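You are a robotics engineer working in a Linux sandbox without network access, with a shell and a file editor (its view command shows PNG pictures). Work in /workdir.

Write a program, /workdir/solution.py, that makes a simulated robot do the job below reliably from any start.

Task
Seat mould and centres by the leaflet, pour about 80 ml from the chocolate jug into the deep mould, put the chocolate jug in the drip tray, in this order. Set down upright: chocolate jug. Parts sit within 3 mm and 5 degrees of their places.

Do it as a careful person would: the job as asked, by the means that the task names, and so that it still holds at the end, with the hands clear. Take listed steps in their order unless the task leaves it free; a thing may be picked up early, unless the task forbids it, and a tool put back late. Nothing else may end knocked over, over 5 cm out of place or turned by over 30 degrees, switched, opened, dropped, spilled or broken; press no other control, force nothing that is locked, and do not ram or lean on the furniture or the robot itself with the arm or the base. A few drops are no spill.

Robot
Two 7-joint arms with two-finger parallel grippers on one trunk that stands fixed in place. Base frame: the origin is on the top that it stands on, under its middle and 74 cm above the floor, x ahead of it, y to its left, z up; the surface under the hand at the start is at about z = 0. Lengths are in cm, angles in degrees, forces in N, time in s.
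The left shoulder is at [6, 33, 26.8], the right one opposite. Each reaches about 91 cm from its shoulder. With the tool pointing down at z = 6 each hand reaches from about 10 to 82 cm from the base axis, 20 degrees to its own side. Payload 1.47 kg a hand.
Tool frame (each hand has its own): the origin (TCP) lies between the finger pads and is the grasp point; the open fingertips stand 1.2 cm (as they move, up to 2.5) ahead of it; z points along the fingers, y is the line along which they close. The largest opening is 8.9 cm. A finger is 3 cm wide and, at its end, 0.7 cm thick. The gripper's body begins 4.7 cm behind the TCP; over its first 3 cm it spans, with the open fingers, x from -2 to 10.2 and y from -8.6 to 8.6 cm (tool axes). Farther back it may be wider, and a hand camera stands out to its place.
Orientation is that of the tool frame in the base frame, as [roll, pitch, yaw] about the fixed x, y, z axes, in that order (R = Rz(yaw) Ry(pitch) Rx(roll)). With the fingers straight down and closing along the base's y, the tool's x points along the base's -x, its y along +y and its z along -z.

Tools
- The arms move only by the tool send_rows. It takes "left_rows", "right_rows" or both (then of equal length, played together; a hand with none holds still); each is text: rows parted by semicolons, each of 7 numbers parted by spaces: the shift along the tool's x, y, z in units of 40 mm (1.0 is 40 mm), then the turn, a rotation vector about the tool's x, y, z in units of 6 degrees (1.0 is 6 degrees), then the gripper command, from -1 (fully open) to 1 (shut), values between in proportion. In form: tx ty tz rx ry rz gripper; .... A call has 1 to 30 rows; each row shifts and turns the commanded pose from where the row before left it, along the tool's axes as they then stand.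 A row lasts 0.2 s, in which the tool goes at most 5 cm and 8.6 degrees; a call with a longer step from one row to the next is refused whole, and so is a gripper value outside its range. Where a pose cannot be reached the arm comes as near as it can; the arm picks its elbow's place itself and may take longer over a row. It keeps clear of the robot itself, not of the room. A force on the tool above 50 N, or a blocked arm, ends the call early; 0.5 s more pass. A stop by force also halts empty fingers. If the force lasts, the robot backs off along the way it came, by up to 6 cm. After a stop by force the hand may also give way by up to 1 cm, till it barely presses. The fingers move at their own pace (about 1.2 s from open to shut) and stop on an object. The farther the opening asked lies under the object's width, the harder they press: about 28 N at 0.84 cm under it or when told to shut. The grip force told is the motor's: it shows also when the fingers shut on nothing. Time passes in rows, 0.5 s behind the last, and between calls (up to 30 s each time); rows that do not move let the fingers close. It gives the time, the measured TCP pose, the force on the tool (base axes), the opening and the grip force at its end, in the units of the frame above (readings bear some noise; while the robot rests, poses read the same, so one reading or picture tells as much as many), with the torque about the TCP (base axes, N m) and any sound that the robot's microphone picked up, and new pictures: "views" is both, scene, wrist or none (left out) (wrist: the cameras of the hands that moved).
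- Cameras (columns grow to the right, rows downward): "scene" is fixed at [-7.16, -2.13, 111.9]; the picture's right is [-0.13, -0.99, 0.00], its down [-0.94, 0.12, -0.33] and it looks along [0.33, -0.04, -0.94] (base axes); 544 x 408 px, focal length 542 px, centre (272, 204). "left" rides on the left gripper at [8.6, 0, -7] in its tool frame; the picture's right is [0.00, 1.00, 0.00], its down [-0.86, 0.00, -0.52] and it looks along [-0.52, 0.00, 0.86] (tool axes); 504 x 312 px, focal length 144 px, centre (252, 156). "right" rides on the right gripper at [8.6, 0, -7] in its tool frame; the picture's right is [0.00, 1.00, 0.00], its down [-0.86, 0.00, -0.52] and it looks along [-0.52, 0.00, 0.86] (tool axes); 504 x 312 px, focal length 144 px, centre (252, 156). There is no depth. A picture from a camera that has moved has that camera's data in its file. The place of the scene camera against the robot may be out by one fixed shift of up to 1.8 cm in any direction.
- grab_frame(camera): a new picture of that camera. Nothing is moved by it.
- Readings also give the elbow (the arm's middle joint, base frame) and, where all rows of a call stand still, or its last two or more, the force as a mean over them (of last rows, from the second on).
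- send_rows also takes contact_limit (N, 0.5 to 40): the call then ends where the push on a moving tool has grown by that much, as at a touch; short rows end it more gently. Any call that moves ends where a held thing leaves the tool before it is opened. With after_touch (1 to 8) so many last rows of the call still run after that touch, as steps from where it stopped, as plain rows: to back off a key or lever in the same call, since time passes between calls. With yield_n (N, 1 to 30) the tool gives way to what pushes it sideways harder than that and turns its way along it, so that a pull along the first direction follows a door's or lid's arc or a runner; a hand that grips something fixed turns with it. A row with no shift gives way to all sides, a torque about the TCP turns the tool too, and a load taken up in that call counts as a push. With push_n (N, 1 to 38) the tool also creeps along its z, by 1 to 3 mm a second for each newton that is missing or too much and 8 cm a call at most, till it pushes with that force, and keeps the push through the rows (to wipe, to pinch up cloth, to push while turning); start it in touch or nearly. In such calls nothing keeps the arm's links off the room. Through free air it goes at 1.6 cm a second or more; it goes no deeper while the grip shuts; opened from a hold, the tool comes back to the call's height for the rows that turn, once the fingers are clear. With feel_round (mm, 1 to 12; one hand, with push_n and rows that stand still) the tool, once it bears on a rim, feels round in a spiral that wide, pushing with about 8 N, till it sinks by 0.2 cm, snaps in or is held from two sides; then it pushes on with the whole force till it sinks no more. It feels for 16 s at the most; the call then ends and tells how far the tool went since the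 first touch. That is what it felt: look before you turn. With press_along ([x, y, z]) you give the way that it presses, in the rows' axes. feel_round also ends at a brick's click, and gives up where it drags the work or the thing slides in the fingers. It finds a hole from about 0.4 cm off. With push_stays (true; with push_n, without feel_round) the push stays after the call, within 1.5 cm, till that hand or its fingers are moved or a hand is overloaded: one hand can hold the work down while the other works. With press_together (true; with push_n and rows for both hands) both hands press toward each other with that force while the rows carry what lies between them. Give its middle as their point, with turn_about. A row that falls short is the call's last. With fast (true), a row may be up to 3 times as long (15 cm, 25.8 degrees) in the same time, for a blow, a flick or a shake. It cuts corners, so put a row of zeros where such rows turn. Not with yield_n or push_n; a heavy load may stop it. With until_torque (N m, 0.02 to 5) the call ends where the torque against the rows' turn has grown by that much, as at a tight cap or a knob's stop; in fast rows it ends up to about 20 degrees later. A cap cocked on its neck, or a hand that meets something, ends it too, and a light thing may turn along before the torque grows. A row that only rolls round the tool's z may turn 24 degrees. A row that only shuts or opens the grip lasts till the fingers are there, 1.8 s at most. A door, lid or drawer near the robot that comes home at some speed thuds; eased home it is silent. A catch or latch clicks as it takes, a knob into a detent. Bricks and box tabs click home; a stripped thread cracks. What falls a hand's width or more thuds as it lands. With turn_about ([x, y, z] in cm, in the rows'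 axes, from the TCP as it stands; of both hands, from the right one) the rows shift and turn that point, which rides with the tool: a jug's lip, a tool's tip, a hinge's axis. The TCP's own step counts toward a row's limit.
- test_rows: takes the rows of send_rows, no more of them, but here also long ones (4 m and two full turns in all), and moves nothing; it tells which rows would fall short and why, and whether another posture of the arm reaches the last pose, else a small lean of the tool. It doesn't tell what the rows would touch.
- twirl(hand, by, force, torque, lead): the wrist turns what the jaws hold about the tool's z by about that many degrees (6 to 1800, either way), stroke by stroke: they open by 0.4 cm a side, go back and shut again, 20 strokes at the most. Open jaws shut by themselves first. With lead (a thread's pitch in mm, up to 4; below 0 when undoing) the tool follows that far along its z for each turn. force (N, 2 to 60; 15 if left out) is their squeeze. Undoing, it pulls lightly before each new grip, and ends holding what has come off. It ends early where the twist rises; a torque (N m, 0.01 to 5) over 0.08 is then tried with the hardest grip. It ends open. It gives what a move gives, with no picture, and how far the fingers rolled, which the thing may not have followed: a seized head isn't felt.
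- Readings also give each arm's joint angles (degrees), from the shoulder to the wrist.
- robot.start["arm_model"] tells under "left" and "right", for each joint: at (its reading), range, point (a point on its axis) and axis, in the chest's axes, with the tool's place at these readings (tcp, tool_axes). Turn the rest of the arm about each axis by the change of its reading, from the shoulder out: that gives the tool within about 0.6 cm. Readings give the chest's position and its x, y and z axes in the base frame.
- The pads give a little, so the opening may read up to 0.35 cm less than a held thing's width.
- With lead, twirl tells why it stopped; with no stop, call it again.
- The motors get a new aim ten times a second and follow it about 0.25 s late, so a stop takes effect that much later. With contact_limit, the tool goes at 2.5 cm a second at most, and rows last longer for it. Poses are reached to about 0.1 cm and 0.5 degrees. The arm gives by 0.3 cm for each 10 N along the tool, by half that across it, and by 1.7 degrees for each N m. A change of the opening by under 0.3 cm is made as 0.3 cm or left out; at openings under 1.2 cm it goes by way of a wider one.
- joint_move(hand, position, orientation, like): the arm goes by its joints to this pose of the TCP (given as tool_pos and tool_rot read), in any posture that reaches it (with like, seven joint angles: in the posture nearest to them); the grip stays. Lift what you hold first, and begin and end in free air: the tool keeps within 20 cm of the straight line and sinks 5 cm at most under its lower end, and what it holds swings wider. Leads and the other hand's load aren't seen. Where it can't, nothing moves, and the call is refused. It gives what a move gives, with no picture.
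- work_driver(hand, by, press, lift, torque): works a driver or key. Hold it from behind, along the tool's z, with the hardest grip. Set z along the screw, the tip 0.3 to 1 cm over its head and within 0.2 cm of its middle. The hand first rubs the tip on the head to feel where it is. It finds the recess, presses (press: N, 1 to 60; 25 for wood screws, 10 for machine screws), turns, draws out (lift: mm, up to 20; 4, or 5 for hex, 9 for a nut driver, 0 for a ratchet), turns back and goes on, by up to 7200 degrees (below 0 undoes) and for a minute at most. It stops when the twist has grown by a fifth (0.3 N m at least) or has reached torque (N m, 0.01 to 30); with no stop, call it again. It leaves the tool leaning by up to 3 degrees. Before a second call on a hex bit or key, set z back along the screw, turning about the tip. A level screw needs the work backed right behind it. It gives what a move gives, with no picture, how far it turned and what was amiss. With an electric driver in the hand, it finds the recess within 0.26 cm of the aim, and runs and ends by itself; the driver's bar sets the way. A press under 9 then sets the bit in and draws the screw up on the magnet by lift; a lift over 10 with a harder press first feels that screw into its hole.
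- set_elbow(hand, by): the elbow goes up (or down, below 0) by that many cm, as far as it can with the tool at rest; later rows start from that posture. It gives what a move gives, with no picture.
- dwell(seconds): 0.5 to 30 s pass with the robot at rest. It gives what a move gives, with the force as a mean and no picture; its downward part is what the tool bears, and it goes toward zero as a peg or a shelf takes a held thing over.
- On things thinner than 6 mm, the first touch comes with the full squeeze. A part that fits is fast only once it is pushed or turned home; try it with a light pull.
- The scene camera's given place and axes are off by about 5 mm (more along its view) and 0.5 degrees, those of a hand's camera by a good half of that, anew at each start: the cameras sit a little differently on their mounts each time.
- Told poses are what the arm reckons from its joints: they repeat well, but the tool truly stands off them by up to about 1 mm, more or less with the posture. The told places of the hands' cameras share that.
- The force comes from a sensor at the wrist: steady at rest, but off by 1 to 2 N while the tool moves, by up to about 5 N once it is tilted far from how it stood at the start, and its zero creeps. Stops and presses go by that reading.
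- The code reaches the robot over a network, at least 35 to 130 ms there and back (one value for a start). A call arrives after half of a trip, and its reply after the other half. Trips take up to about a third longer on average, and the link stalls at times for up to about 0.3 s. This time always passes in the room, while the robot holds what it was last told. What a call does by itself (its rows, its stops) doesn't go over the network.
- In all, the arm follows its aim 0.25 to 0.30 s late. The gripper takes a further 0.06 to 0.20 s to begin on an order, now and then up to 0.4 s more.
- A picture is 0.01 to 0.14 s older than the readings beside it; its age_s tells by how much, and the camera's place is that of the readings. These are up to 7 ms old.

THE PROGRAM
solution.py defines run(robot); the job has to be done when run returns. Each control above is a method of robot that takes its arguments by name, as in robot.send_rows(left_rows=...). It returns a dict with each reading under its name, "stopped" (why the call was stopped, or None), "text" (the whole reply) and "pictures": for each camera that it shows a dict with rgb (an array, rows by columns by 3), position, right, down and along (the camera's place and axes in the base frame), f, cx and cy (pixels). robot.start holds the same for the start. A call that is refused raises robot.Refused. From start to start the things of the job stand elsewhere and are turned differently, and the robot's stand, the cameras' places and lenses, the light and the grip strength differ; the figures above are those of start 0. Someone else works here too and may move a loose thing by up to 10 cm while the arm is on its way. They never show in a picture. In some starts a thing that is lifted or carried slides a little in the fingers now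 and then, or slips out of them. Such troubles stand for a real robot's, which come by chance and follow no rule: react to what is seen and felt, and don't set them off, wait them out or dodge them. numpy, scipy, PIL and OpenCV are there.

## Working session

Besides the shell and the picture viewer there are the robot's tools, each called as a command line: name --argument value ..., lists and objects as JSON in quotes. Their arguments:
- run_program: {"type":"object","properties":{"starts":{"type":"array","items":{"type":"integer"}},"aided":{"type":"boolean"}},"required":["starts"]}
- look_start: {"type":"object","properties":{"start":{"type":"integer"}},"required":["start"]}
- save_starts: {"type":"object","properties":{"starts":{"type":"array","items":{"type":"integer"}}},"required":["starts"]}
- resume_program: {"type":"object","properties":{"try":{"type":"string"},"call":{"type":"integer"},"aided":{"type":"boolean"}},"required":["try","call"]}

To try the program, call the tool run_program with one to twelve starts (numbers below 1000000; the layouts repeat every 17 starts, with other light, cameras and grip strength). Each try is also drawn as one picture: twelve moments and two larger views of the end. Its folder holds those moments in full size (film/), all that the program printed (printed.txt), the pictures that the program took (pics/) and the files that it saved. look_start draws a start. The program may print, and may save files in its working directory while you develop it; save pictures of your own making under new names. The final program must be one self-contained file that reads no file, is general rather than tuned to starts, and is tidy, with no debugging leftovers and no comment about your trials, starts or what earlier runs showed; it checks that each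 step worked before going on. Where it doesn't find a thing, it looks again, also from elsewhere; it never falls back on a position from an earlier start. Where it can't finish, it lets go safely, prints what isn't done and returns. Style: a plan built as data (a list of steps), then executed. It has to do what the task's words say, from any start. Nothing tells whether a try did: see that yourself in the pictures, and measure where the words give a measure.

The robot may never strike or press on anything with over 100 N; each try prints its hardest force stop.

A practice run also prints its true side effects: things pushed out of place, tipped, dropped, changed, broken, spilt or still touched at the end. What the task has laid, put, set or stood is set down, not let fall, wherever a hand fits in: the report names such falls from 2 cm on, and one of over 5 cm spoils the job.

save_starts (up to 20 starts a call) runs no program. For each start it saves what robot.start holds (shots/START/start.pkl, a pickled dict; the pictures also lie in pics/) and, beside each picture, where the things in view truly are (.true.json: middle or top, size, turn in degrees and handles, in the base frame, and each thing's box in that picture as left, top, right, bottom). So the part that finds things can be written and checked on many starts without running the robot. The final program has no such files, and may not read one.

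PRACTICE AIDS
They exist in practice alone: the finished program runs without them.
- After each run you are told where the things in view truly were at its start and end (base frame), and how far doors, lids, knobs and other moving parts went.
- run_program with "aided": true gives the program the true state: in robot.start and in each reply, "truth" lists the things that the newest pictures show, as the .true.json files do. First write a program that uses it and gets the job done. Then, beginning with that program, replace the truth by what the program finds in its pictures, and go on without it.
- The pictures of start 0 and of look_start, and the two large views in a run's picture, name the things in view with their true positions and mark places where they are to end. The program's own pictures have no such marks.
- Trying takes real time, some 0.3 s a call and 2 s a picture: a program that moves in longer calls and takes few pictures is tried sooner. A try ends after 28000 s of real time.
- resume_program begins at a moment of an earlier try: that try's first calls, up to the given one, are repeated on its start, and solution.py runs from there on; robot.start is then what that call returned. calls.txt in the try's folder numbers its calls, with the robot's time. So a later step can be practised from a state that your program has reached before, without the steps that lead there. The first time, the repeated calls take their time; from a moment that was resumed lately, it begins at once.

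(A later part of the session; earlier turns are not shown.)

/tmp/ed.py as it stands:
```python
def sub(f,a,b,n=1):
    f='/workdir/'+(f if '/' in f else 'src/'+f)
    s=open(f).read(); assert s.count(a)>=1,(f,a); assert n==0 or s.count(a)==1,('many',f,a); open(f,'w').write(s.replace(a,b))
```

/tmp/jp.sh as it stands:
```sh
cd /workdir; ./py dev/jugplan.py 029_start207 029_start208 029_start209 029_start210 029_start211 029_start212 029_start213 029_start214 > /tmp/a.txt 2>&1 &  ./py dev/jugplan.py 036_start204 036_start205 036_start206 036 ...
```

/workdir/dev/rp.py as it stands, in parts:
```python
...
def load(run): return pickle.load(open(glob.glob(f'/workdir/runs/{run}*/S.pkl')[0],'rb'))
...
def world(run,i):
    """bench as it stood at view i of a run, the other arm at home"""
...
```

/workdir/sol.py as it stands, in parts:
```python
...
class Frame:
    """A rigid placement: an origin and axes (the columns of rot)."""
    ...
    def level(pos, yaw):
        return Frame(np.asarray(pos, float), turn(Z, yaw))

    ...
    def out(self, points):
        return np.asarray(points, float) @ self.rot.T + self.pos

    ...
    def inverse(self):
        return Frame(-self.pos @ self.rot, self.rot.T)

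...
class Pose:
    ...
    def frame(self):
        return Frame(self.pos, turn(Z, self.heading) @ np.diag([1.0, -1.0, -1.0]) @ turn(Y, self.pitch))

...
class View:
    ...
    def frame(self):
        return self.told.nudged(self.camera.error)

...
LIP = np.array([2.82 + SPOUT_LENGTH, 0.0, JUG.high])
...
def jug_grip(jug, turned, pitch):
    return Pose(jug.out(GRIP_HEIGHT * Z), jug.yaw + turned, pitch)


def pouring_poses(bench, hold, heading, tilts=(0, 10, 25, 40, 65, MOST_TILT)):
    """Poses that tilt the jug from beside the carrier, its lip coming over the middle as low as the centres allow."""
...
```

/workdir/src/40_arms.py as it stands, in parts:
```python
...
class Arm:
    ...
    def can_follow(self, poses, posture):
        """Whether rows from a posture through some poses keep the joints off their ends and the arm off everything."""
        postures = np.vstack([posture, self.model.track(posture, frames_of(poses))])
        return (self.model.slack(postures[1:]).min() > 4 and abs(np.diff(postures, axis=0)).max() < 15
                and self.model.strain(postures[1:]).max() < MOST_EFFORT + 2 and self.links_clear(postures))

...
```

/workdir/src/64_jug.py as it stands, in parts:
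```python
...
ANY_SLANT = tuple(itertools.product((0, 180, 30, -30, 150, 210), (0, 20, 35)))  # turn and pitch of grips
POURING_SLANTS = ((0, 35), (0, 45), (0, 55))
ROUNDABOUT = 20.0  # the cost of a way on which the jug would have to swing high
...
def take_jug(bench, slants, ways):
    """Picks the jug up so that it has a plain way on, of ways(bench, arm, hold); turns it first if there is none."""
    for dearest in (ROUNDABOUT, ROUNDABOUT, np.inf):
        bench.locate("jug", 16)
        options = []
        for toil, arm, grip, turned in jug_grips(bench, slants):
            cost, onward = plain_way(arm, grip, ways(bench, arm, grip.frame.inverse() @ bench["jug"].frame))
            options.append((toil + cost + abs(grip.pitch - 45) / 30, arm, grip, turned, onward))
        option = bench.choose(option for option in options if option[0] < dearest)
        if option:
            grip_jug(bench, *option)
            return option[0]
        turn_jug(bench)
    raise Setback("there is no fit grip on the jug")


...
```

```bash
cd /workdir && cat src/34_fitting.py; cat build.sh dev/mkres.py
```

```text
# ---------------------------------------------------------------- measuring things

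# Ways in which a fit may change a frame: shifts along and turns about its own axes.
FREE = np.eye(6)
LEVEL, SHIFTS, ROUND, ROLLING = FREE[[0, 1, 5]], FREE[:3], FREE[:5], FREE[1:4]
CAMERA_DOUBT = np.array([0.3, 0.3, 0.4, 0.35, 0.35, 0.35])
POSE_DOUBT = 0.04
LEAST_SUPPORT = {"carrier": 0.7, "board": 0.6, "tray": 0.55, "mould": 0.5, "jug": 0.45}


def rim(prism, height, step=0.4):
    """Points round a prism at a height and the edge's direction there, with the outside on its right."""
    points, normals = prism.outline(step)
    return points + height * Z, np.cross(Z, normals)


def silhouette(prism, eye, step=0.4, creases=False):
    """The outer edges of a prism as seen from an eye; with creases also the rest of the face that is turned to it."""
    points, normals = prism.outline(step)
    facing, along = dot(eye - points, normals) > 0, np.cross(Z, normals)
    edges = []
    for height, way, open_face in ((prism.high, 1, eye[2] > prism.high), (prism.low, -1, eye[2] < prism.low)):
        shown = (facing != open_face) | (creases and open_face)
        edges.append((points[shown] + height * Z, along[shown] * (way if open_face else -way)))
    if not prism.core.any() and facing.any():
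        heights = np.arange(prism.low + step / 2, prism.high, step)[:, None] * Z
        spread = np.degrees(np.arccos(prism.corner / apart(eye, (0, 0))))
        edges += [(prism.corner * toward(bearing(eye) + way * spread) + heights, np.tile(way * Z, (len(heights), 1)))
                  for way in (1, -1)]
    return joined(edges)


def joined(edges):
    return tuple(np.concatenate(part) for part in zip(*edges))


def in_sight(points, eye, screens):
    """Which points are not behind one of some things."""
    rays = points[:, None] + unit(eye - points)[:, None] * np.arange(0.4, 12, 0.4)[:, None]
    return np.all([np.ones(len(points), bool)] + [thing.distance(rays).min(1) > 0.1 for thing in screens], 0)


@dataclass(frozen=True)
class Shape:
    """What is fitted: edges(eye) in a thing's own axes, across which cue(colours) falls by at least `contrast`."""

    edges: object
    cue: object
    contrast: float


class Trace:
    """The edge points of a shape and where, within some pixels of the expected place, one view shows them."""

    def __init__(self, view, shape, frame, reach, screens=()):
        points, directions = shape.edges(frame.into(view.frame.pos))
        pixels = view.project(frame.out(points))
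        along = unit(view.project(frame.out(points + 0.05 * directions)) - pixels)
        normals = along @ [[0, 1], [-1, 0]]
        shown = view.shows(pixels + 2 * normals) & view.shows(pixels - 2 * normals)
        shown &= in_sight(frame.out(points), view.frame.pos, screens)
        self.view, self.points, self.normals = view, points[shown], normals[shown]
        offsets = np.arange(-reach - 1.5, reach + 1.6, 0.5)
        lines = pixels[shown, None] + offsets[:, None] * self.normals[:, None]
        image = view.filtered(shape.cue)
        profile = np.mean([view.sample(image, lines + side * along[shown, None]) for side in (-1, 0, 1)], 0)
        fall = profile[:, :-4] - profile[:, 4:]
        fall = (fall if fall.ndim == 2 else length(fall)) * view.shows(lines[:, 2:-2])
        peak = (fall * np.exp(-(offsets[2:-2] / reach) ** 2 / 2))[:, 1:-1].argmax(1) + 1
        before, top, after = (fall[np.arange(len(peak)), peak + i] for i in (-1, 0, 1))
        between = np.clip((after - before) / np.maximum(4 * top - 2 * before - 2 * after, 1e-6), -1, 1)
        self.found = pixels[shown] + (offsets[peak + 2] + between / 2)[:, None] * self.normals
        self.weights = ramp(top, shape.contrast / 2, shape.contrast)

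    def misses(self, frame, error=None):
        return dot(self.view.project(frame.out(self.points), error) - self.found, self.normals)


@dataclass(frozen=True)
class Fit:
    """A measured frame, the share of the edges in sight that bear it out, and how many those are."""

    frame: Frame
    support: float
    count: int

    @staticmethod
    def of(frame, traces):
        hits = np.concatenate([trace.weights * ramp(abs(trace.misses(frame)), 1.4, 0.7) for trace in traces])
        return Fit(frame, hits.sum() / max(len(hits), 1), len(hits))


def best_of(fits):
    return max(fits, key=lambda found: found.support)


def softened(misses, scale):
    """Residuals whose squares grow ever more slowly beyond a scale, so that stray edges count little."""
    return np.sign(misses) * scale * np.sqrt(np.log1p((misses / scale) ** 2))


def sliding(frame):
    """The ways of a level shift."""
    return np.pad(frame.rot[:2], ((0, 0), (0, 3)))


def fit(shape, frame, views, ways, reaches, screens=()):
    """Changes a frame in some ways until a shape's edges lie on the pictures', sought within ever fewer pixels."""
    for reach in reaches:
        traces = [Trace(view, shape, frame, reach, screens) for view in views]

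        def residuals(change):
            moved = frame.nudged(change @ ways)
            return np.concatenate([*(trace.weights * softened(trace.misses(moved), reach / 4) for trace in traces),
                                   change @ ways * (1, 1, 1, 0.03, 0.03, 0.03)])

        frame = frame.nudged(least_squares(residuals, np.zeros(len(ways)), method="lm", xtol=1e-3).x @ ways)
    return Fit.of(frame, traces)


def calibrate(shape, frame, views):
    """Finds a camera's mounting error from views of one level thing; each may be off as the arm's pose may be."""
    camera = views[0].camera
    for reach in (8, 4, 2):
        traces = [Trace(view, shape, frame, reach) for view in views]

        def residuals(values):
            moved, error, slips = frame.nudged(values[:3] @ LEVEL), values[3:9], values[9:].reshape(-1, 6)
            misses = [trace.weights * softened(trace.misses(moved, error + slip * POSE_DOUBT), reach / 4) / 0.5
                      for trace, slip in zip(traces, slips)]
            return np.concatenate([*misses, error / CAMERA_DOUBT, slips.ravel()])

        values = least_squares(residuals, np.r_[0, 0, 0, camera.error, np.zeros(6 * len(views))], method="lm").x
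        frame, camera.error = frame.nudged(values[:3] @ LEVEL), values[3:9]
    return Fit.of(frame, traces)


def greyness(colours):
    return colours[..., 2] - colours[..., 0]


def darkness(colours):
    return -brightness(colours)


def shade_and_hue(colours):
    red, green, blue = np.moveaxis(np.log(colours + (0.1, 0.15, 0.25)), -1, 0)
    return np.stack([0.8 * green, 2 * (red - green), blue - green], -1)


def blueness(colours):
    return np.log(colours[..., 2] + 0.2)


def lack_of_brown(colours):
    """Blind to white glints."""
    return colours[..., 2] * np.exp(WHITE_HUE.sum()) - colours[..., 0]


def jug_rim(eye):
    """Both edges of the jug's bright rim, which runs out into the spout and looks wider from afar."""
    def ring(way, angles):
        radius = 2.83 + way * 0.0085 * length(eye - JUG.high * Z) + SPOUT_LENGTH * np.exp(-(angles / 21) ** 2)
        return toward(angles) * radius[:, None] + JUG.high * Z

    around = np.arange(-178.0, 180, 4)
    return joined((ring(way, angles), way * unit(ring(way, angles + 1) - ring(way, angles - 1)))
                  for way, angles in ((1, around), (-1, around[abs(around) > 40])))


def cavity_rims(squash=1.0):
    points, directions = joined(rim(cavity, cavity.high, 0.7) for cavity in CAVITIES.values())
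    return points * (1, squash, 1), directions


def flat_shape(edges, cue, contrast):
    return Shape(lambda eye: edges, cue, contrast)


SHAPES = {
    "carrier": flat_shape(rim(CARRIER, CARRIER.high, 0.8), greyness, 0.3),
    "mould": flat_shape(cavity_rims(), darkness, 0.2),
    "held mould": flat_shape(cavity_rims(MOULD_SQUASH), darkness, 0.2),
    "jug": Shape(jug_rim, blueness, 0.3),
    "board": flat_shape(rim(BOARD, BOARD.high, 0.8), greyness, 0.3),
    "tray": flat_shape(rim(TRAY, TRAY.high, 0.5), greyness, 0.3),
    "centre": Shape(lambda eye: silhouette(cylinder(1.02, -0.95, 0.95), eye, 0.25, True), shade_and_hue, 0.25),
    "standing centre": Shape(lambda eye: silhouette(cylinder(1.02, -0.75, 1.0), eye, 0.25, True), shade_and_hue, 0.25),
}


def slid_jug(view, jug):
    """The fit of a jug in the hand that is about at a frame, or has slid down from there."""
    found = fit(SHAPES["jug"], jug, [view], SHIFTS, (5, 3, 2))
    if found.support > 0.7:
        return found
    return best_of(fit(SHAPES["jug"], jug.nudged(-slide * FREE[2]), [view], SHIFTS, (7, 4, 3, 2))
                   for slide in np.arange(0, 4.1, 0.5))


def chocolate_level(view, jug):
    """How high the chocolate stands in the jug, from the size of its surface; None if that does not show."""
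    eye, (points, directions) = jug.into(view.frame.pos), rim(cylinder(JUG_BORE, 0, 0), 0, 0.15)
    levels = []
    for height in np.arange(0.3, JUG.high - 2, 0.75):
        mouth = points + (JUG.high - height) / (eye[2] - height) * (eye - height * Z - points)
        shown = length(mouth[:, :2]) < JUG_BORE - 0.2
        shape = flat_shape((points[shown], directions[shown]), lack_of_brown, 0.045)
        found = fit(shape, jug @ Frame.level(height * Z, 0), [view], SHIFTS, (5, 3, 2, 2))
        middle = jug.into(found.frame.pos)
        if found.support > 0.5 and found.count > 25 and length(middle[:2]) < 0.8 and abs(middle[2] - height) < 1.0:
            levels.append((found.support, middle[2]))
    return max(levels)[1] if levels else None
#!/bin/bash
cd /workdir
python3 - "$@" <<'P'
import sys,glob
parts=[open(f).read().strip('\n') for f in sorted(glob.glob('src/*.py'))]
open('sol.py','w').write('\n\n\n'.join(parts)+'\n')
parts+=[open(f).read().strip('\n') for f in sys.argv[1:]]
open('solution.py','w').write('\n\n\n'.join(parts)+'\n')
P
python3 -m py_compile solution.py
"""mkres.py run step-text [main.py]: builds a solution.py that goes on from the start of a step of that run"""
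import sys,pickle,base64,re,glob,subprocess
from rp import *
run,step=sys.argv[1:3]; d=glob.glob(f'/workdir/runs/{run}*')[0]
S=load(run); last=-1; call=None
for l in open(d+'/log.txt'):
    m=re.search(r'look (\d+)',l)
    if m: last=int(m[1])
    if 'STEP' in l and step in l: call=int(re.search(r'call (\d+)',l)[1]); break
s=S[last]
cams={}
for t in S[:last+1]: cams[t['hand']]=(t['error'],t['table'])
st=pickle.load(open(d+'/start.pkl','rb')); st.pop('truth',None)
state=dict(start=st,things=s['things'],walls=s['walls'],top=s['top'],cams=cams,hand=s['hand'])
blob=base64.b64encode(pickle.dumps(state)).decode()
open('/tmp/res_extra.py','w').write(f'''
import base64 as _b64
def _restore(robot):
    st=_pk.loads(_b64.b64decode("{blob}"))
    class R:
        def __getattr__(s,n): return getattr(robot,n)
    r=R(); r.start=dict(st['start']); r.start.update({{k:v for k,v in robot.dwell(seconds=0.5).items() if k!='pictures'}})
    b=Bench(r); _B['b']=b; _B['start']=r.start
    for name,pos,rot in st['things']: b.things.append(Thing(name,Frame(pos,rot),PARTS.get(name,(MOULD_REST,) if name=='rest' else (CENTRE,))))
    b.fixtures+=[Thing('wall',Frame(*w),(WALL,)) for w in st['walls']]
    b.table=Thing('table',Frame(*st['top'][:2]),(Prism(*st['top'][2:],-1.,0.),))
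    for a in b.arms:
        a.camera.error,a.camera.table=st['cams'][a.hand]; a.asked=a.reading('opening')
        if a.hand==st['hand']: b.active=a
    return b
def _main(b):
    steps=job(b); steps=steps[[i for i,s in enumerate(steps) if {step!r} in s.text][0]:]
    undone=execute(b,steps)+execute(b,[Step("take the hands clear", clear_hands)])
    print("Not done: "+"; ".join(s.text for s in undone) if undone else "All done.")
def run(robot):
    try: _main(_restore(robot))
    finally: _pk.dump(_B['start'],open('start.pkl','wb')); _pk.dump(_S,open('S.pkl','wb'))
''' + (open(sys.argv[3]).read() if len(sys.argv)>3 else ''))
open('/tmp/res_all.py','w').write(open('/workdir/dev/log.py').read()+open('/tmp/res_extra.py').read())
subprocess.run(['/workdir/build.sh','/tmp/res_all.py'])
print(os.path.basename(d),'call',call)
```

```bash
cd /workdir && ./py - <<'E'
from rp import *
import sol
b,a,s=world('036_start215',5) if False else (None,None,None)
S=load('036_start215')
b,a,s=world('036_start215',len(S)-40)
jug=b['jug']; jug.frame=Frame.level(np.array([50,0,0.]),0)
for pitch in (20,25,30,35,45,55):
    hold=jug_grip(jug.frame,0,pitch).frame.inverse()@jug.frame
    ps=pouring_poses(b,hold,0,(50,58,65,75,85,89.9))
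    print(pitch,[round((p.frame@hold).out(LIP)[2],1) for p in ps])
E
```

```text
20 [np.float64(9.0), np.float64(8.0), np.float64(7.1), np.float64(7.0), np.float64(8.4), np.float64(9.0)]
25 [np.float64(9.0), np.float64(8.0), np.float64(7.1), np.float64(6.0), np.float64(7.5), np.float64(8.2)]
30 [np.float64(9.0), np.float64(8.0), np.float64(7.1), np.float64(5.6), np.float64(6.5), np.float64(7.3)]
35 [np.float64(9.0), np.float64(8.0), np.float64(7.1), np.float64(5.6), np.float64(5.6), np.float64(6.3)]
45 [np.float64(9.0), np.float64(8.0), np.float64(7.1), np.float64(5.6), np.float64(4.4), np.float64(4.4)]
55 [np.float64(9.0), np.float64(8.0), np.float64(7.1), np.float64(5.6), np.float64(4.4), np.float64(4.2)]
```

```bash
cd /workdir && ./py - <<'E'
from ed import sub
sub('64_jug.py','POURING_SLANTS = ((0, 35), (0, 45), (0, 55))','POURING_SLANTS = ((0, 25), (0, 35), (0, 45), (0, 55))')
sub('64_jug.py','(ROUNDABOUT, ROUNDABOUT, np.inf)','(ROUNDABOUT, np.inf, np.inf)')
sub('40_arms.py','abs(np.diff(postures, axis=0)).max() < 15','abs(np.diff(postures, axis=0)).max() < 17')
E
./build.sh && time bash /tmp/jp.sh
```

```text
029_start207 15s [ 24. -26.] -40 grip l t-30 p20 - q[75, 27, -2, 112, -1, 21, 4] | grip l t0 p35 plain q[73, 23, 0, 129, 1, -7, -1] | poured h-136 top9 j0 | tray top4 j0
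029_start208 14s [ 24. -22.] -38 grip l t0 p25 plain q[86, 21, -13, 122, -30, 20, 64] | poured h-0 top11 j0 | tray top4 j0
029_start209 6s [67. -1.] 87 grip r t0 p45 plain q[-6, 50, 34, 86, 29, 38, -95] | poured h103 top7 j0 | tray top4 j0
029_start210 14s [ 24. -29.] -25 grip l t-30 p0 - q[75, 43, -2, 78, 1, 59, 19] | grip r t0 p35 plain q[75, 40, -23, 98, -28, 21, 70] | poured h151 top9 j0 | tray top4 j0
029_start211 7s [ 31. -25.] -98 grip l t0 p25 plain q[52, 30, 14, 109, 19, 22, -52] | poured h-132 top11 j0 | tray top4 j0
029_start212 10s [71. -8.] -73 grip l t0 p35 plain q[17, 56, 17, 68, 21, 35, -64] | poured h-97 top9 j0 | grip r t210 p35 plain q[28, 30, 25, 112, 40, 28, -93] | tray top5 j0
029_start213 10s [ 26. -21.] -180 grip l t0 p45 plain q[40, 51, 24, 75, 20, 82, -127] | poured h-152 top7 j0 | tray top4 j0
029_start214 9s [ 23. -16.] 91 grip l t0 p35 plain q[89, 51, -24, 68, 7, 97, 158] | poured h74 top9 j0 | tray top4 j0
036_start204 10s [ 27. -26.] 52 grip l t210 p0 - q[70, 39, 0, 85, 0, 56, -27] | grip l t0 p45 plain q[61, 28, 12, 131, 14, -24, -15] | poured h-170 top7 j0 | tray top4 j0
036_start205 7s [ 36. -26.] 52 grip r t0 p25 plain q[38, -30, -39, 174, 5, 14, -56] | poured h108 top11 j0 | tray top4 j0
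036_start206 17s [ 23. -17.] 0 grip l t-30 p0 - q[73, 21, -2, 113, 1, 46, 41] | grip l t0 p25 plain q[71, 15, 0, 134, 0, 6, 0] | poured h-112 top11 j0 | tray top4 j0
036_start215 6s [ 24. -18.] -69 grip l t0 p25 plain q[71, 15, -1, 134, -2, 6, 3] | poured h-124 top11 j0 | tray top4 j0
036_start216 9s [ 25. -15.] 41 grip l t210 p0 - q[68, 19, 1, 117, -1, 44, -40] | grip l t0 p25 plain q[29, 15, 36, 138, -42, 7, 33] | poured h20 top11 j0 | tray top4 j0
036_start217 11s [ 19. -15.] 36 grip l t210 p0 - q[74, 15, 1, 122, 0, 43, -39] | grip l t0 p25 plain q[76, 8, 0, 144, 0, 3, 0] | poured h25 top11 j0 | tray top4 j0
036_start218 8s [ 24. -25.] -134 grip l t0 p35 plain q[47, 31, 20, 107, 39, 37, -101] | poured h-140 top9 j0 | tray top4 j0
036_start219 6s [ 32. -27.] -73 grip l t0 p45 plain q[54, 34, 12, 120, -7, -18, -5] | poured h-168 top7 j0 | tray top4 j0
036_start220 9s [ 21. -25.] -121 grip l t0 p25 plain q[58, 26, 15, 113, 28, 28, -73] | poured h-99 top11 j0 | tray top4 j0
real	1m26.738s
user	2m48.270s
sys	0m2.774s
```

```bash
cd /workdir && ./build.sh dev/log.py
```

```text
(no output)
```

run_program --starts '[307,309,310,311,312,314,317,318,319]' --aided true

```text
start 307: the program ran to its end; ended at 855 s after 514 calls; force stops 0; side effects: none; picture: runs/038_start307/film.png
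truly, at the start (base frame, cm): steel carrier middle [27.8, -8.6, 0.7], turned 170.0 degrees; deep mould middle [48.8, -34.1, 3.0], turned -89.0 degrees; marshmallow centre middle [22.7, 33.8, 1.8], turned -74.0 degrees; biscuit centre middle [27.7, 35.3, 1.8], turned -74.0 degrees; marzipan centre middle [34.6, 43.0, 1.0], turned 10.0 degrees; biscuit centre middle [32.7, 31.0, 1.8], turned -95.0 degrees; marzipan centre middle [60.2, 20.1, 1.0], turned 32.0 degrees; marshmallow centre middle [24.1, 28.8, 1.8], turned -74.0 degrees; marshmallow centre middle [25.5, 23.8, 1.8], turned -74.0 degrees; marzipan centre middle [36.7, 27.7, 1.8], turned 47.0 degrees; biscuit centre middle [31.2, 21.6, 1.8], turned 42.0 degrees; marzipan centre middle [46.3, -1.0, 1.0], turned -177.0 degrees; biscuit centre middle [42.7, 10.5, 1.0], turned 117.0 degrees; marshmallow centre middle [26.2, 16.0, 1.8], turned 142.0 degrees; chocolate jug middle [35.2, -27.1, 4.3], turned -128.0 degrees; drip tray top [27.4, -47.9, 0.4], turned -114.0 degrees
truly, at the end (base frame, cm): steel carrier middle [27.8, -8.6, 0.7], turned 170.0 degrees; deep mould middle [27.8, -8.6, 1.5], turned -9.0 degrees; marshmallow centre middle [35.2, -6.2, 1.9], turned -120.0 degrees; biscuit centre middle [21.6, -4.0, 1.9], turned -89.0 degrees; marzipan centre middle [26.1, -4.8, 1.9], turned -33.0 degrees; biscuit centre middle [30.6, -5.4, 1.9], turned -110.0 degrees; marzipan centre middle [21.0, -7.5, 1.9], turned -150.0 degrees; marshmallow centre middle [25.5, -8.3, 1.9], turned -89.0 degrees; marshmallow centre middle [30.1, -9.0, 1.9], turned -103.0 degrees; marzipan centre middle [34.5, -9.6, 1.9], turned 18.0 degrees; biscuit centre middle [25.0, -11.9, 1.9], turned 29.0 degrees; marzipan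 centre middle [29.4, -12.5, 1.9], turned -177.0 degrees; biscuit centre middle [33.9, -13.2, 1.9], turned 104.0 degrees; marshmallow centre middle [20.4, -11.0, 1.9], turned 129.0 degrees; chocolate jug middle [27.5, -48.7, 4.7], turned -95.0 degrees; drip tray top [27.5, -48.0, 0.4], turned -114.0 degrees
All done.
real 1549 cpu 67 pics 156

start 309: the program ran to its end; ended at 1254 s after 725 calls; force stops 0; side effects: none; picture: runs/038_start309/film.png
truly, at the start (base frame, cm): steel carrier middle [29.5, -1.2, 0.7], turned 95.0 degrees; deep mould middle [42.9, -31.8, 3.0], turned -84.0 degrees; marshmallow centre middle [22.4, 43.6, 1.0], turned -81.0 degrees; biscuit centre middle [29.3, 48.5, 1.0], turned -31.0 degrees; marzipan centre middle [58.1, 39.6, 1.0], turned 114.0 degrees; biscuit centre middle [26.7, 33.9, 1.8], turned 52.0 degrees; marzipan centre middle [36.0, 27.3, 1.8], turned -127.0 degrees; marshmallow centre middle [19.2, 30.2, 1.0], turned 86.0 degrees; marshmallow centre middle [18.2, 24.3, 1.0], turned 85.0 degrees; marzipan centre middle [36.3, 23.2, 1.8], turned -49.0 degrees; biscuit centre middle [31.1, 22.9, 1.8], turned 176.0 degrees; marzipan centre middle [42.3, 23.9, 1.0], turned -27.0 degrees; biscuit centre middle [28.0, 16.4, 1.8], turned 167.0 degrees; marshmallow centre middle [18.5, 19.2, 1.0], turned 85.0 degrees; chocolate jug middle [22.5, -25.3, 4.3], turned 140.0 degrees; drip tray top [28.4, -43.8, 0.4], turned -91.0 degrees
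truly, at the end (base frame, cm): steel carrier middle [29.5, -1.2, 0.7], turned 95.0 degrees; deep mould middle [29.5, -1.3, 1.5], turned -85.0 degrees; marshmallow centre middle [33.7, -7.9, 1.9], turned -103.0 degrees; biscuit centre middle [32.5, 5.7, 1.9], turned -100.0 degrees; marzipan centre middle [32.8, 1.3, 1.9], turned 54.0 degrees; biscuit centre middle [33.3, -3.3, 1.9], turned 4.0 degrees; marzipan centre middle [28.9, 5.5, 1.9], turned -127.0 degrees; marshmallow centre middle [29.3, 1.1, 1.9], turned 95.0 degrees; marzipan centre middle [26.1, -3.8, 1.9], turned -104.0 degrees; biscuit centre middle [25.6, 0.6, 1.9], turned 160.0 degrees; marzipan centre middle [30.1, -8.1, 1.9], turned -72.0 degrees; biscuit centre middle [26.5, -8.5, 1.9], turned 158.0 degrees; marshmallow centre middle [25.2, 5.2, 1.9], turned -73.0 degrees; chocolate jug middle [28.5, -43.0, 4.7], turned 77.0 degrees; drip tray top [28.4, -43.8, 0.4], turned -91.0 degrees; mould rest middle [42.9, -31.8, 1.0], turned -84.0 degrees
seat a marshmallow centre in row 2, place 2: the right arm was stopped: stopped in row 1 (right hand): the held thing left the tool; the commanded pose is now the measured one
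seat a biscuit centre in row 3, place 2: the biscuit centre is not where it should be between the fingers
All done.
real 2164 cpu 112 pics 195

start 310: the program ran to its end; ended at 759 s after 470 calls; force stops 0; side effects: none; picture: runs/038_start310/film.png
truly, at the start (base frame, cm): steel carrier middle [41.8, 2.7, 0.7], turned -107.0 degrees; deep mould middle [45.9, -30.5, 3.0], turned -94.0 degrees; marshmallow centre middle [28.9, 44.8, 1.0], turned 87.0 degrees; biscuit centre middle [44.5, 46.0, 1.8], turned -103.0 degrees; marzipan centre middle [52.4, 43.7, 1.8], turned -108.0 degrees; biscuit centre middle [43.7, 39.4, 1.8], turned -38.0 degrees; marzipan centre middle [48.4, 39.8, 1.8], turned -103.0 degrees; marshmallow centre middle [21.4, 30.6, 1.0], turned 128.0 degrees; marshmallow centre middle [31.2, 37.4, 1.0], turned -96.0 degrees; marzipan centre middle [45.7, 34.0, 1.8], turned -31.0 degrees; biscuit centre middle [42.2, 35.9, 1.8], turned -103.0 degrees; marzipan centre middle [46.0, 29.6, 1.8], turned -103.0 degrees; biscuit centre middle [41.0, 30.8, 1.8], turned -103.0 degrees; marshmallow centre middle [25.5, 7.8, 1.0], turned -126.0 degrees; chocolate jug middle [22.1, -20.4, 4.3], turned 140.0 degrees; drip tray top [28.4, -36.9, 0.4], turned -82.0 degrees
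truly, at the end (base frame, cm): steel carrier middle [41.8, 2.7, 0.7], turned -107.0 degrees; deep mould middle [41.9, 2.7, 1.5], turned -107.0 degrees; marshmallow centre middle [43.2, -5.0, 1.9], turned 10.0 degrees; biscuit centre middle [47.4, 8.3, 1.9], turned -148.0 degrees; marzipan centre middle [46.0, 3.8, 1.9], turned -137.0 degrees; biscuit centre middle [44.6, -0.6, 1.9], turned -84.0 degrees; marzipan centre middle [44.1, 9.2, 1.9], turned -148.0 degrees; marshmallow centre middle [41.2, 0.4, 1.9], turned 98.0 degrees; marshmallow centre middle [42.6, 4.9, 1.9], turned 153.0 degrees; marzipan centre middle [39.9, -3.9, 1.9], turned -75.0 degrees; biscuit centre middle [39.1, 6.0, 1.9], turned -173.0 degrees; marzipan centre middle [37.8, 1.6, 1.9], turned -133.0 degrees; biscuit centre middle [36.4, -2.8, 1.9], turned -146.0 degrees; marshmallow centre middle [40.5, 10.4, 1.9], turned -142.0 degrees; chocolate jug middle [27.8, -36.4, 4.7], turned 137.0 degrees; drip tray top [28.5, -37.0, 0.4], turned -82.0 degrees
seat a marzipan centre in row 3, place 3: the left arm was stopped: stopped in row 1 (left hand): the held thing left the tool; the commanded pose is now the measured one
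All done.
real 1359 cpu 54 pics 140

start 311: the program ran to its end; ended at 874 s after 551 calls; force stops 0; side effects: none; picture: runs/038_start311/film.png
truly, at the start (base frame, cm): steel carrier middle [48.0, -14.9, 0.7], turned -15.0 degrees; deep mould middle [71.7, 12.5, 3.0], turned -1.0 degrees; marshmallow centre middle [11.2, 12.2, 1.0], turned -32.0 degrees; biscuit centre middle [19.0, 12.5, 1.0], turned -99.0 degrees; marzipan centre middle [1.0, 9.1, 1.0], turned 63.0 degrees; biscuit centre middle [16.9, -2.0, 1.8], turned -2.0 degrees; marzipan centre middle [19.6, 3.6, 1.8], turned 24.0 degrees; marshmallow centre middle [16.7, -7.2, 1.8], turned -2.0 degrees; marshmallow centre middle [23.3, -9.6, 1.8], turned -55.0 degrees; marzipan centre middle [31.8, 9.6, 1.0], turned -4.0 degrees; biscuit centre middle [22.1, -2.1, 1.8], turned -2.0 degrees; marzipan centre middle [26.1, 4.6, 1.8], turned 164.0 degrees; biscuit centre middle [26.6, -4.6, 1.8], turned -106.0 degrees; marshmallow centre middle [28.1, -10.7, 1.8], turned 136.0 degrees; chocolate jug middle [67.4, -2.4, 4.3], turned -94.0 degrees; drip tray top [87.8, -7.9, 0.4], turned 17.0 degrees
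truly, at the end (base frame, cm): steel carrier middle [48.0, -14.9, 0.7], turned -15.0 degrees; deep mould middle [48.0, -14.8, 1.5], turned -14.0 degrees; marshmallow centre middle [40.6, -16.6, 1.9], turned -92.0 degrees; biscuit centre middle [53.8, -19.9, 1.9], turned -157.0 degrees; marzipan centre middle [49.4, -18.8, 1.9], turned 32.0 degrees; biscuit centre middle [44.9, -17.8, 1.9], turned 19.0 degrees; marzipan centre middle [54.7, -16.4, 1.9], turned -21.0 degrees; marshmallow centre middle [50.2, -15.3, 1.9], turned 27.0 degrees; marshmallow centre middle [45.7, -14.2, 1.9], turned -40.0 degrees; marzipan centre middle [46.8, -10.8, 1.9], turned -33.0 degrees; biscuit centre middle [51.1, -11.9, 1.9], turned 13.0 degrees; marzipan centre middle [41.4, -13.0, 1.9], turned 132.0 degrees; biscuit centre middle [42.2, -9.6, 1.9], turned -91.0 degrees; marshmallow centre middle [55.6, -13.1, 1.9], turned 121.0 degrees; chocolate jug middle [87.0, -7.9, 4.7], turned -164.0 degrees; drip tray top [87.8, -7.9, 0.4], turned 17.0 degrees
pour 80 ml into the mould: the jug has slid in the hand
All done.
real 1771 cpu 51 pics 175

start 312: the program ran to its end; ended at 1097 s after 650 calls; force stops 0; side effects: none; picture: runs/038_start312/film.png
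truly, at the start (base frame, cm): steel carrier middle [25.6, -9.4, 0.7], turned 163.0 degrees; deep mould middle [36.3, -44.3, 3.0], turned -88.0 degrees; marshmallow centre middle [26.8, 25.8, 1.8], turned -58.0 degrees; biscuit centre middle [32.1, 34.5, 1.0], turned 60.0 degrees; marzipan centre middle [25.7, 39.5, 1.0], turned 83.0 degrees; biscuit centre middle [28.6, 21.2, 1.8], turned -89.0 degrees; marzipan centre middle [47.8, 24.0, 1.0], turned 90.0 degrees; marshmallow centre middle [9.3, 10.9, 1.0], turned -101.0 degrees; marshmallow centre middle [23.5, 15.9, 1.8], turned -89.0 degrees; marzipan centre middle [49.1, 18.1, 1.0], turned 99.0 degrees; biscuit centre middle [31.7, 16.1, 1.8], turned 133.0 degrees; marzipan centre middle [37.1, 5.3, 1.0], turned 8.0 degrees; biscuit centre middle [31.6, 8.6, 1.8], turned 119.0 degrees; marshmallow centre middle [18.3, 8.7, 1.0], turned 94.0 degrees; chocolate jug middle [22.0, -28.6, 4.3], turned 154.0 degrees; drip tray top [15.8, -50.5, 0.4], turned -63.0 degrees
truly, at the end (base frame, cm): steel carrier middle [25.6, -9.4, 0.7], turned 163.0 degrees; deep mould middle [25.5, -9.4, 1.5], turned -17.0 degrees; marshmallow centre middle [33.2, -8.1, 1.9], turned -88.0 degrees; biscuit centre middle [20.0, -4.2, 1.9], turned -14.0 degrees; marzipan centre middle [24.4, -5.4, 1.9], turned 142.0 degrees; biscuit centre middle [28.8, -6.6, 1.9], turned -105.0 degrees; marzipan centre middle [18.9, -7.5, 1.9], turned 29.0 degrees; marshmallow centre middle [23.4, -8.8, 1.9], turned -132.0 degrees; marshmallow centre middle [27.8, -10.1, 1.9], turned -119.0 degrees; marzipan centre middle [32.0, -11.5, 1.9], turned 99.0 degrees; biscuit centre middle [22.2, -12.2, 1.9], turned 102.0 degrees; marzipan centre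 middle [26.6, -13.6, 1.9], turned -30.0 degrees; biscuit centre middle [31.0, -14.9, 1.9], turned 105.0 degrees; marshmallow centre middle [17.8, -10.9, 1.9], turned 2.0 degrees; chocolate jug middle [15.8, -51.3, 4.7], turned -91.0 degrees; drip tray top [15.8, -50.5, 0.4], turned -63.0 degrees
seat a marzipan centre in row 2, place 1: the right arm was stopped: stopped in row 1 (right hand): the held thing left the tool; the commanded pose is now the measured one
All done.
real 1801 cpu 98 pics 190

start 314: the program ran to its end; ended at 603 s after 360 calls; force stops 0; side effects: none; picture: runs/038_start314/film.png
truly, at the start (base frame, cm): steel carrier middle [50.8, -1.1, 0.7], turned -110.0 degrees; deep mould middle [79.9, 11.4, 3.0], turned -5.0 degrees; marshmallow centre middle [8.8, -3.0, 1.3], turned -146.0 degrees; biscuit centre middle [7.1, 13.6, 1.0], turned 143.0 degrees; marzipan centre middle [13.0, 17.8, 1.0], turned 89.0 degrees; biscuit centre middle [17.1, 4.4, 1.8], turned -28.0 degrees; marzipan centre middle [24.2, 25.0, 1.0], turned 109.0 degrees; marshmallow centre middle [17.5, -12.7, 1.0], turned 77.0 degrees; marshmallow centre middle [23.6, -0.2, 1.8], turned 0.0 degrees; marzipan centre middle [21.4, 17.2, 1.0], turned -101.0 degrees; biscuit centre middle [21.0, 4.7, 1.8], turned -86.0 degrees; marzipan centre middle [28.9, 7.8, 1.8], turned 46.0 degrees; biscuit centre middle [33.8, 9.9, 1.0], turned 33.0 degrees; marshmallow centre middle [29.1, -10.7, 1.0], turned 99.0 degrees; chocolate jug middle [70.6, -6.1, 4.3], turned 108.0 degrees; drip tray top [90.9, -11.1, 0.4], turned 29.0 degrees
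truly, at the end (base frame, cm): steel carrier middle [50.8, -1.1, 0.7], turned -110.0 degrees; deep mould middle [50.8, -1.0, 1.5], turned -110.0 degrees; marshmallow centre middle [51.7, -8.6, 1.9], turned -115.0 degrees; biscuit centre middle [7.1, 13.6, 1.0], turned 143.0 degrees; marzipan centre middle [13.0, 17.8, 1.0], turned 89.0 degrees; biscuit centre middle [17.1, 4.4, 1.8], turned -28.0 degrees; marzipan centre middle [24.2, 25.0, 1.0], turned 109.0 degrees; marshmallow centre middle [51.6, 1.1, 1.9], turned 122.0 degrees; marshmallow centre middle [50.0, -3.0, 1.9], turned 31.0 degrees; marzipan centre middle [21.4, 17.2, 1.0], turned -101.0 degrees; biscuit centre middle [21.0, 4.7, 1.8], turned -86.0 degrees; marzipan centre middle [28.9, 7.8, 1.8], turned 46.0 degrees; biscuit centre middle [45.0, -6.2, 1.9], turned 19.0 degrees; marshmallow centre middle [49.8, 6.6, 1.9], turned 130.0 degrees; chocolate jug middle [70.6, -6.1, 4.3], turned 108.0 degrees; leaflet middle [62.9, 32.0, 13.3], turned -6.0 degrees
seat a marshmallow centre in row 3, place 1: the left arm fell short of [ 13. -10.   4.]
seat a biscuit centre in row 1, place 3: the biscuit centre cannot be made out
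seat a biscuit centre in row 1, place 3: the biscuit centre cannot be made out
seat a biscuit centre in row 1, place 3: the biscuit centre cannot be made out
seat a biscuit centre in row 1, place 3: the biscuit centre cannot be made out
seat a biscuit centre in row 1, place 3: the biscuit centre cannot be made out
seat a biscuit centre in row 1, place 3: the biscuit centre cannot be made out
seat a biscuit centre in row 1, place 3: the biscuit centre cannot be made out
seat a biscuit centre in row 1, place 3: the biscuit centre cannot be made out
seat a biscuit centre in row 1, place 3: the biscuit centre cannot be made out
seat a biscuit centre in row 1, place 3: the biscuit centre cannot be made out
seat a biscuit centre in row 1, place 3: the biscuit centre cannot be made out
seat a biscuit centre in row 1, place 3: the biscuit centre cannot be made out
Not done: seat a biscuit centre in row 1, place 3; seat a biscuit centre in row 3, place 2; seat a biscuit centre in row 3, place 4; seat a marzipan centre in row 1, place 2; seat a marzipan centre in row 2, place 1; seat a marzipan centre in row 2, place 4; seat a marzipan centre in row 3, place 3; check that all centres are seated; pour 80 ml into the mould; stand the jug in the drip tray
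real 863 cpu 57 pics 94

start 317: the program ran to its end; ended at 778 s after 503 calls; force stops 0; side effects: none; picture: runs/038_start317/film.png
truly, at the start (base frame, cm): steel carrier middle [20.7, 3.4, 0.7], turned -5.0 degrees; deep mould middle [41.7, -27.4, 3.0], turned -89.0 degrees; marshmallow centre middle [22.6, 39.6, 1.8], turned -97.0 degrees; biscuit centre middle [29.1, 41.2, 1.8], turned -117.0 degrees; marzipan centre middle [48.7, 43.3, 1.0], turned 4.0 degrees; biscuit centre middle [25.5, 34.5, 1.8], turned -146.0 degrees; marzipan centre middle [33.3, 35.1, 1.8], turned -129.0 degrees; marshmallow centre middle [20.4, 35.1, 1.8], turned -17.0 degrees; marshmallow centre middle [21.3, 29.3, 1.8], turned -97.0 degrees; marzipan centre middle [52.3, 29.3, 1.0], turned 111.0 degrees; biscuit centre middle [26.4, 28.6, 1.8], turned -97.0 degrees; marzipan centre middle [43.1, 30.8, 1.0], turned 162.0 degrees; biscuit centre middle [25.8, 23.5, 1.8], turned -97.0 degrees; marshmallow centre middle [20.6, 24.1, 1.8], turned -97.0 degrees; chocolate jug middle [23.5, -16.6, 4.3], turned 111.0 degrees; drip tray top [20.1, -36.3, 0.4], turned -95.0 degrees
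truly, at the end (base frame, cm): steel carrier middle [20.7, 3.4, 0.7], turned -5.0 degrees; deep mould middle [20.7, 3.4, 1.5], turned -4.0 degrees; marshmallow centre middle [27.7, 6.5, 1.9], turned -159.0 degrees; biscuit centre middle [14.2, 7.4, 1.9], turned 154.0 degrees; marzipan centre middle [18.7, 7.0, 1.9], turned -70.0 degrees; biscuit centre middle [23.3, 6.9, 1.9], turned -146.0 degrees; marzipan centre middle [22.7, -0.5, 1.9], turned 157.0 degrees; marshmallow centre middle [18.4, 3.6, 1.9], turned 31.0 degrees; marshmallow centre middle [23.0, 3.2, 1.9], turned -127.0 degrees; marzipan centre middle [13.9, 4.0, 1.9], turned 50.0 degrees; biscuit centre middle [18.2, 0.0, 1.9], turned -97.0 degrees; marzipan centre middle [27.5, 2.8, 1.9], turned 116.0 degrees; biscuit centre middle [27.2, -0.7, 1.9], turned -105.0 degrees; marshmallow centre middle [13.7, 0.3, 1.9], turned -98.0 degrees; chocolate jug middle [20.5, -35.9, 4.7], turned 42.0 degrees; drip tray top [20.1, -36.3, 0.4], turned -95.0 degrees
seat a biscuit centre in row 1, place 1: the biscuit centre is not to be seen where it was
stand the jug in the drip tray: the jug has slid in the hand
All done.
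real 1501 cpu 58 pics 158

start 318: the program ran to its end; ended at 760 s after 474 calls; force stops 0; side effects: none; picture: runs/038_start318/film.png
truly, at the start (base frame, cm): steel carrier middle [35.7, 7.8, 0.7], turned 2.0 degrees; deep mould middle [48.8, -29.3, 3.0], turned -84.0 degrees; marshmallow centre middle [14.3, 39.8, 1.0], turned 143.0 degrees; biscuit centre middle [39.1, 52.8, 1.0], turned -67.0 degrees; marzipan centre middle [53.4, 40.6, 1.8], turned -99.0 degrees; biscuit centre middle [43.0, 35.2, 1.8], turned -86.0 degrees; marzipan centre middle [47.8, 35.6, 1.8], turned 119.0 degrees; marshmallow centre middle [21.5, 29.1, 1.0], turned -31.0 degrees; marshmallow centre middle [26.8, 35.9, 1.0], turned -156.0 degrees; marzipan centre middle [48.1, 29.5, 1.8], turned -109.0 degrees; biscuit centre middle [43.1, 31.1, 1.8], turned -109.0 degrees; marzipan centre middle [45.9, 22.6, 1.8], turned 34.0 degrees; biscuit centre middle [41.5, 26.2, 1.8], turned -109.0 degrees; marshmallow centre middle [34.9, 26.7, 1.8], turned 36.0 degrees; chocolate jug middle [23.3, -16.2, 4.3], turned -139.0 degrees; drip tray top [26.2, -34.4, 0.4], turned -129.0 degrees
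truly, at the end (base frame, cm): steel carrier middle [35.7, 7.8, 0.7], turned 2.0 degrees; deep mould middle [35.7, 7.8, 1.5], turned 2.0 degrees; marshmallow centre middle [42.4, 11.6, 1.9], turned -66.0 degrees; biscuit centre middle [28.8, 11.1, 1.9], turned -141.0 degrees; marzipan centre middle [33.3, 11.3, 1.9], turned -144.0 degrees; biscuit centre middle [37.8, 11.5, 1.9], turned -131.0 degrees; marshmallow centre middle [38.0, 7.9, 1.9], turned -62.0 degrees; marzipan centre middle [42.5, 8.0, 1.9], turned -139.0 degrees; biscuit centre middle [33.5, 4.2, 1.9], turned -139.0 degrees; marzipan centre middle [38.0, 4.3, 1.9], turned 4.0 degrees; biscuit centre middle [42.6, 4.5, 1.9], turned -139.0 degrees; marshmallow centre middle [28.9, 4.1, 1.9], turned 37.0 degrees; chocolate jug middle [26.0, -33.6, 4.7], turned 107.0 degrees; drip tray top [26.2, -34.4, 0.4], turned -129.0 degrees; mould rest middle [48.8, -29.3, 1.0], turned -84.0 degrees; white board middle [44.0, 33.6, 0.4], turned -109.0 degrees
All done.
real 1545 cpu 89 pics 145

start 319: the program ran to its end; ended at 1007 s after 654 calls; force stops 0; side effects: none; picture: runs/038_start319/film.png
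truly, at the start (base frame, cm): steel carrier middle [41.1, 8.4, 0.7], turned -88.0 degrees; deep mould middle [49.1, -21.6, 3.0], turned -68.0 degrees; marshmallow centre middle [28.8, 45.9, 1.8], turned -111.0 degrees; biscuit centre middle [33.7, 44.0, 1.8], turned -111.0 degrees; marzipan centre middle [54.0, 43.9, 1.0], turned -159.0 degrees; biscuit centre middle [31.8, 39.1, 1.8], turned -111.0 degrees; marzipan centre middle [39.8, 36.9, 1.8], turned 86.0 degrees; marshmallow centre middle [26.9, 41.0, 1.8], turned -111.0 degrees; marshmallow centre middle [23.4, 35.3, 1.8], turned 117.0 degrees; marzipan centre middle [46.7, 32.4, 1.0], turned 76.0 degrees; biscuit centre middle [34.6, 35.9, 1.8], turned -74.0 degrees; marzipan centre middle [53.6, 13.4, 1.0], turned 24.0 degrees; biscuit centre middle [27.5, 30.4, 1.8], turned 109.0 degrees; marshmallow centre middle [23.1, 31.4, 1.8], turned -111.0 degrees; chocolate jug middle [17.3, -15.8, 4.3], turned -144.0 degrees; drip tray top [30.1, -36.5, 0.4], turned -79.0 degrees
truly, at the end (base frame, cm): steel carrier middle [41.1, 8.4, 0.7], turned -88.0 degrees; deep mould middle [41.2, 8.4, 1.5], turned -88.0 degrees; marshmallow centre middle [45.0, 1.8, 1.9], turned 174.0 degrees; biscuit centre middle [44.4, 15.4, 1.9], turned -156.0 degrees; marzipan centre middle [44.7, 10.9, 1.9], turned 156.0 degrees; biscuit centre middle [44.8, 6.2, 1.9], turned -156.0 degrees; marzipan centre middle [41.0, 15.2, 1.9], turned 41.0 degrees; marshmallow centre middle [41.1, 10.8, 1.9], turned -110.0 degrees; marshmallow centre middle [41.2, 6.2, 1.9], turned 78.0 degrees; marzipan centre middle [41.5, 1.6, 1.9], turned 30.0 degrees; biscuit centre middle [37.5, 10.6, 1.9], turned -108.0 degrees; marzipan centre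 middle [37.8, 6.0, 1.9], turned 9.0 degrees; biscuit centre middle [37.9, 1.5, 1.9], turned 80.0 degrees; marshmallow centre middle [37.3, 15.1, 1.9], turned -112.0 degrees; chocolate jug middle [29.6, -36.0, 4.7], turned 139.0 degrees; drip tray top [30.1, -36.6, 0.4], turned -79.0 degrees
seat a marshmallow centre in row 2, place 2: the marshmallow centre is not where it should be between the fingers
seat a marshmallow centre in row 2, place 2: the marshmallow centre is not to be seen where it was
seat a biscuit centre in row 1, place 3: the left arm was stopped: stopped in row 5 (left hand): the held thing left the tool; the commanded pose is now the measured one
seat a marzipan centre in row 2, place 4: the left arm was stopped: stopped in row 1 (left hand): the held thing left the tool; the commanded pose is now the measured one
pour 80 ml into the mould: the jug has slid in the hand
pour 80 ml into the mould: the jug has slid in the hand
All done.
real 1872 cpu 87 pics 200
```

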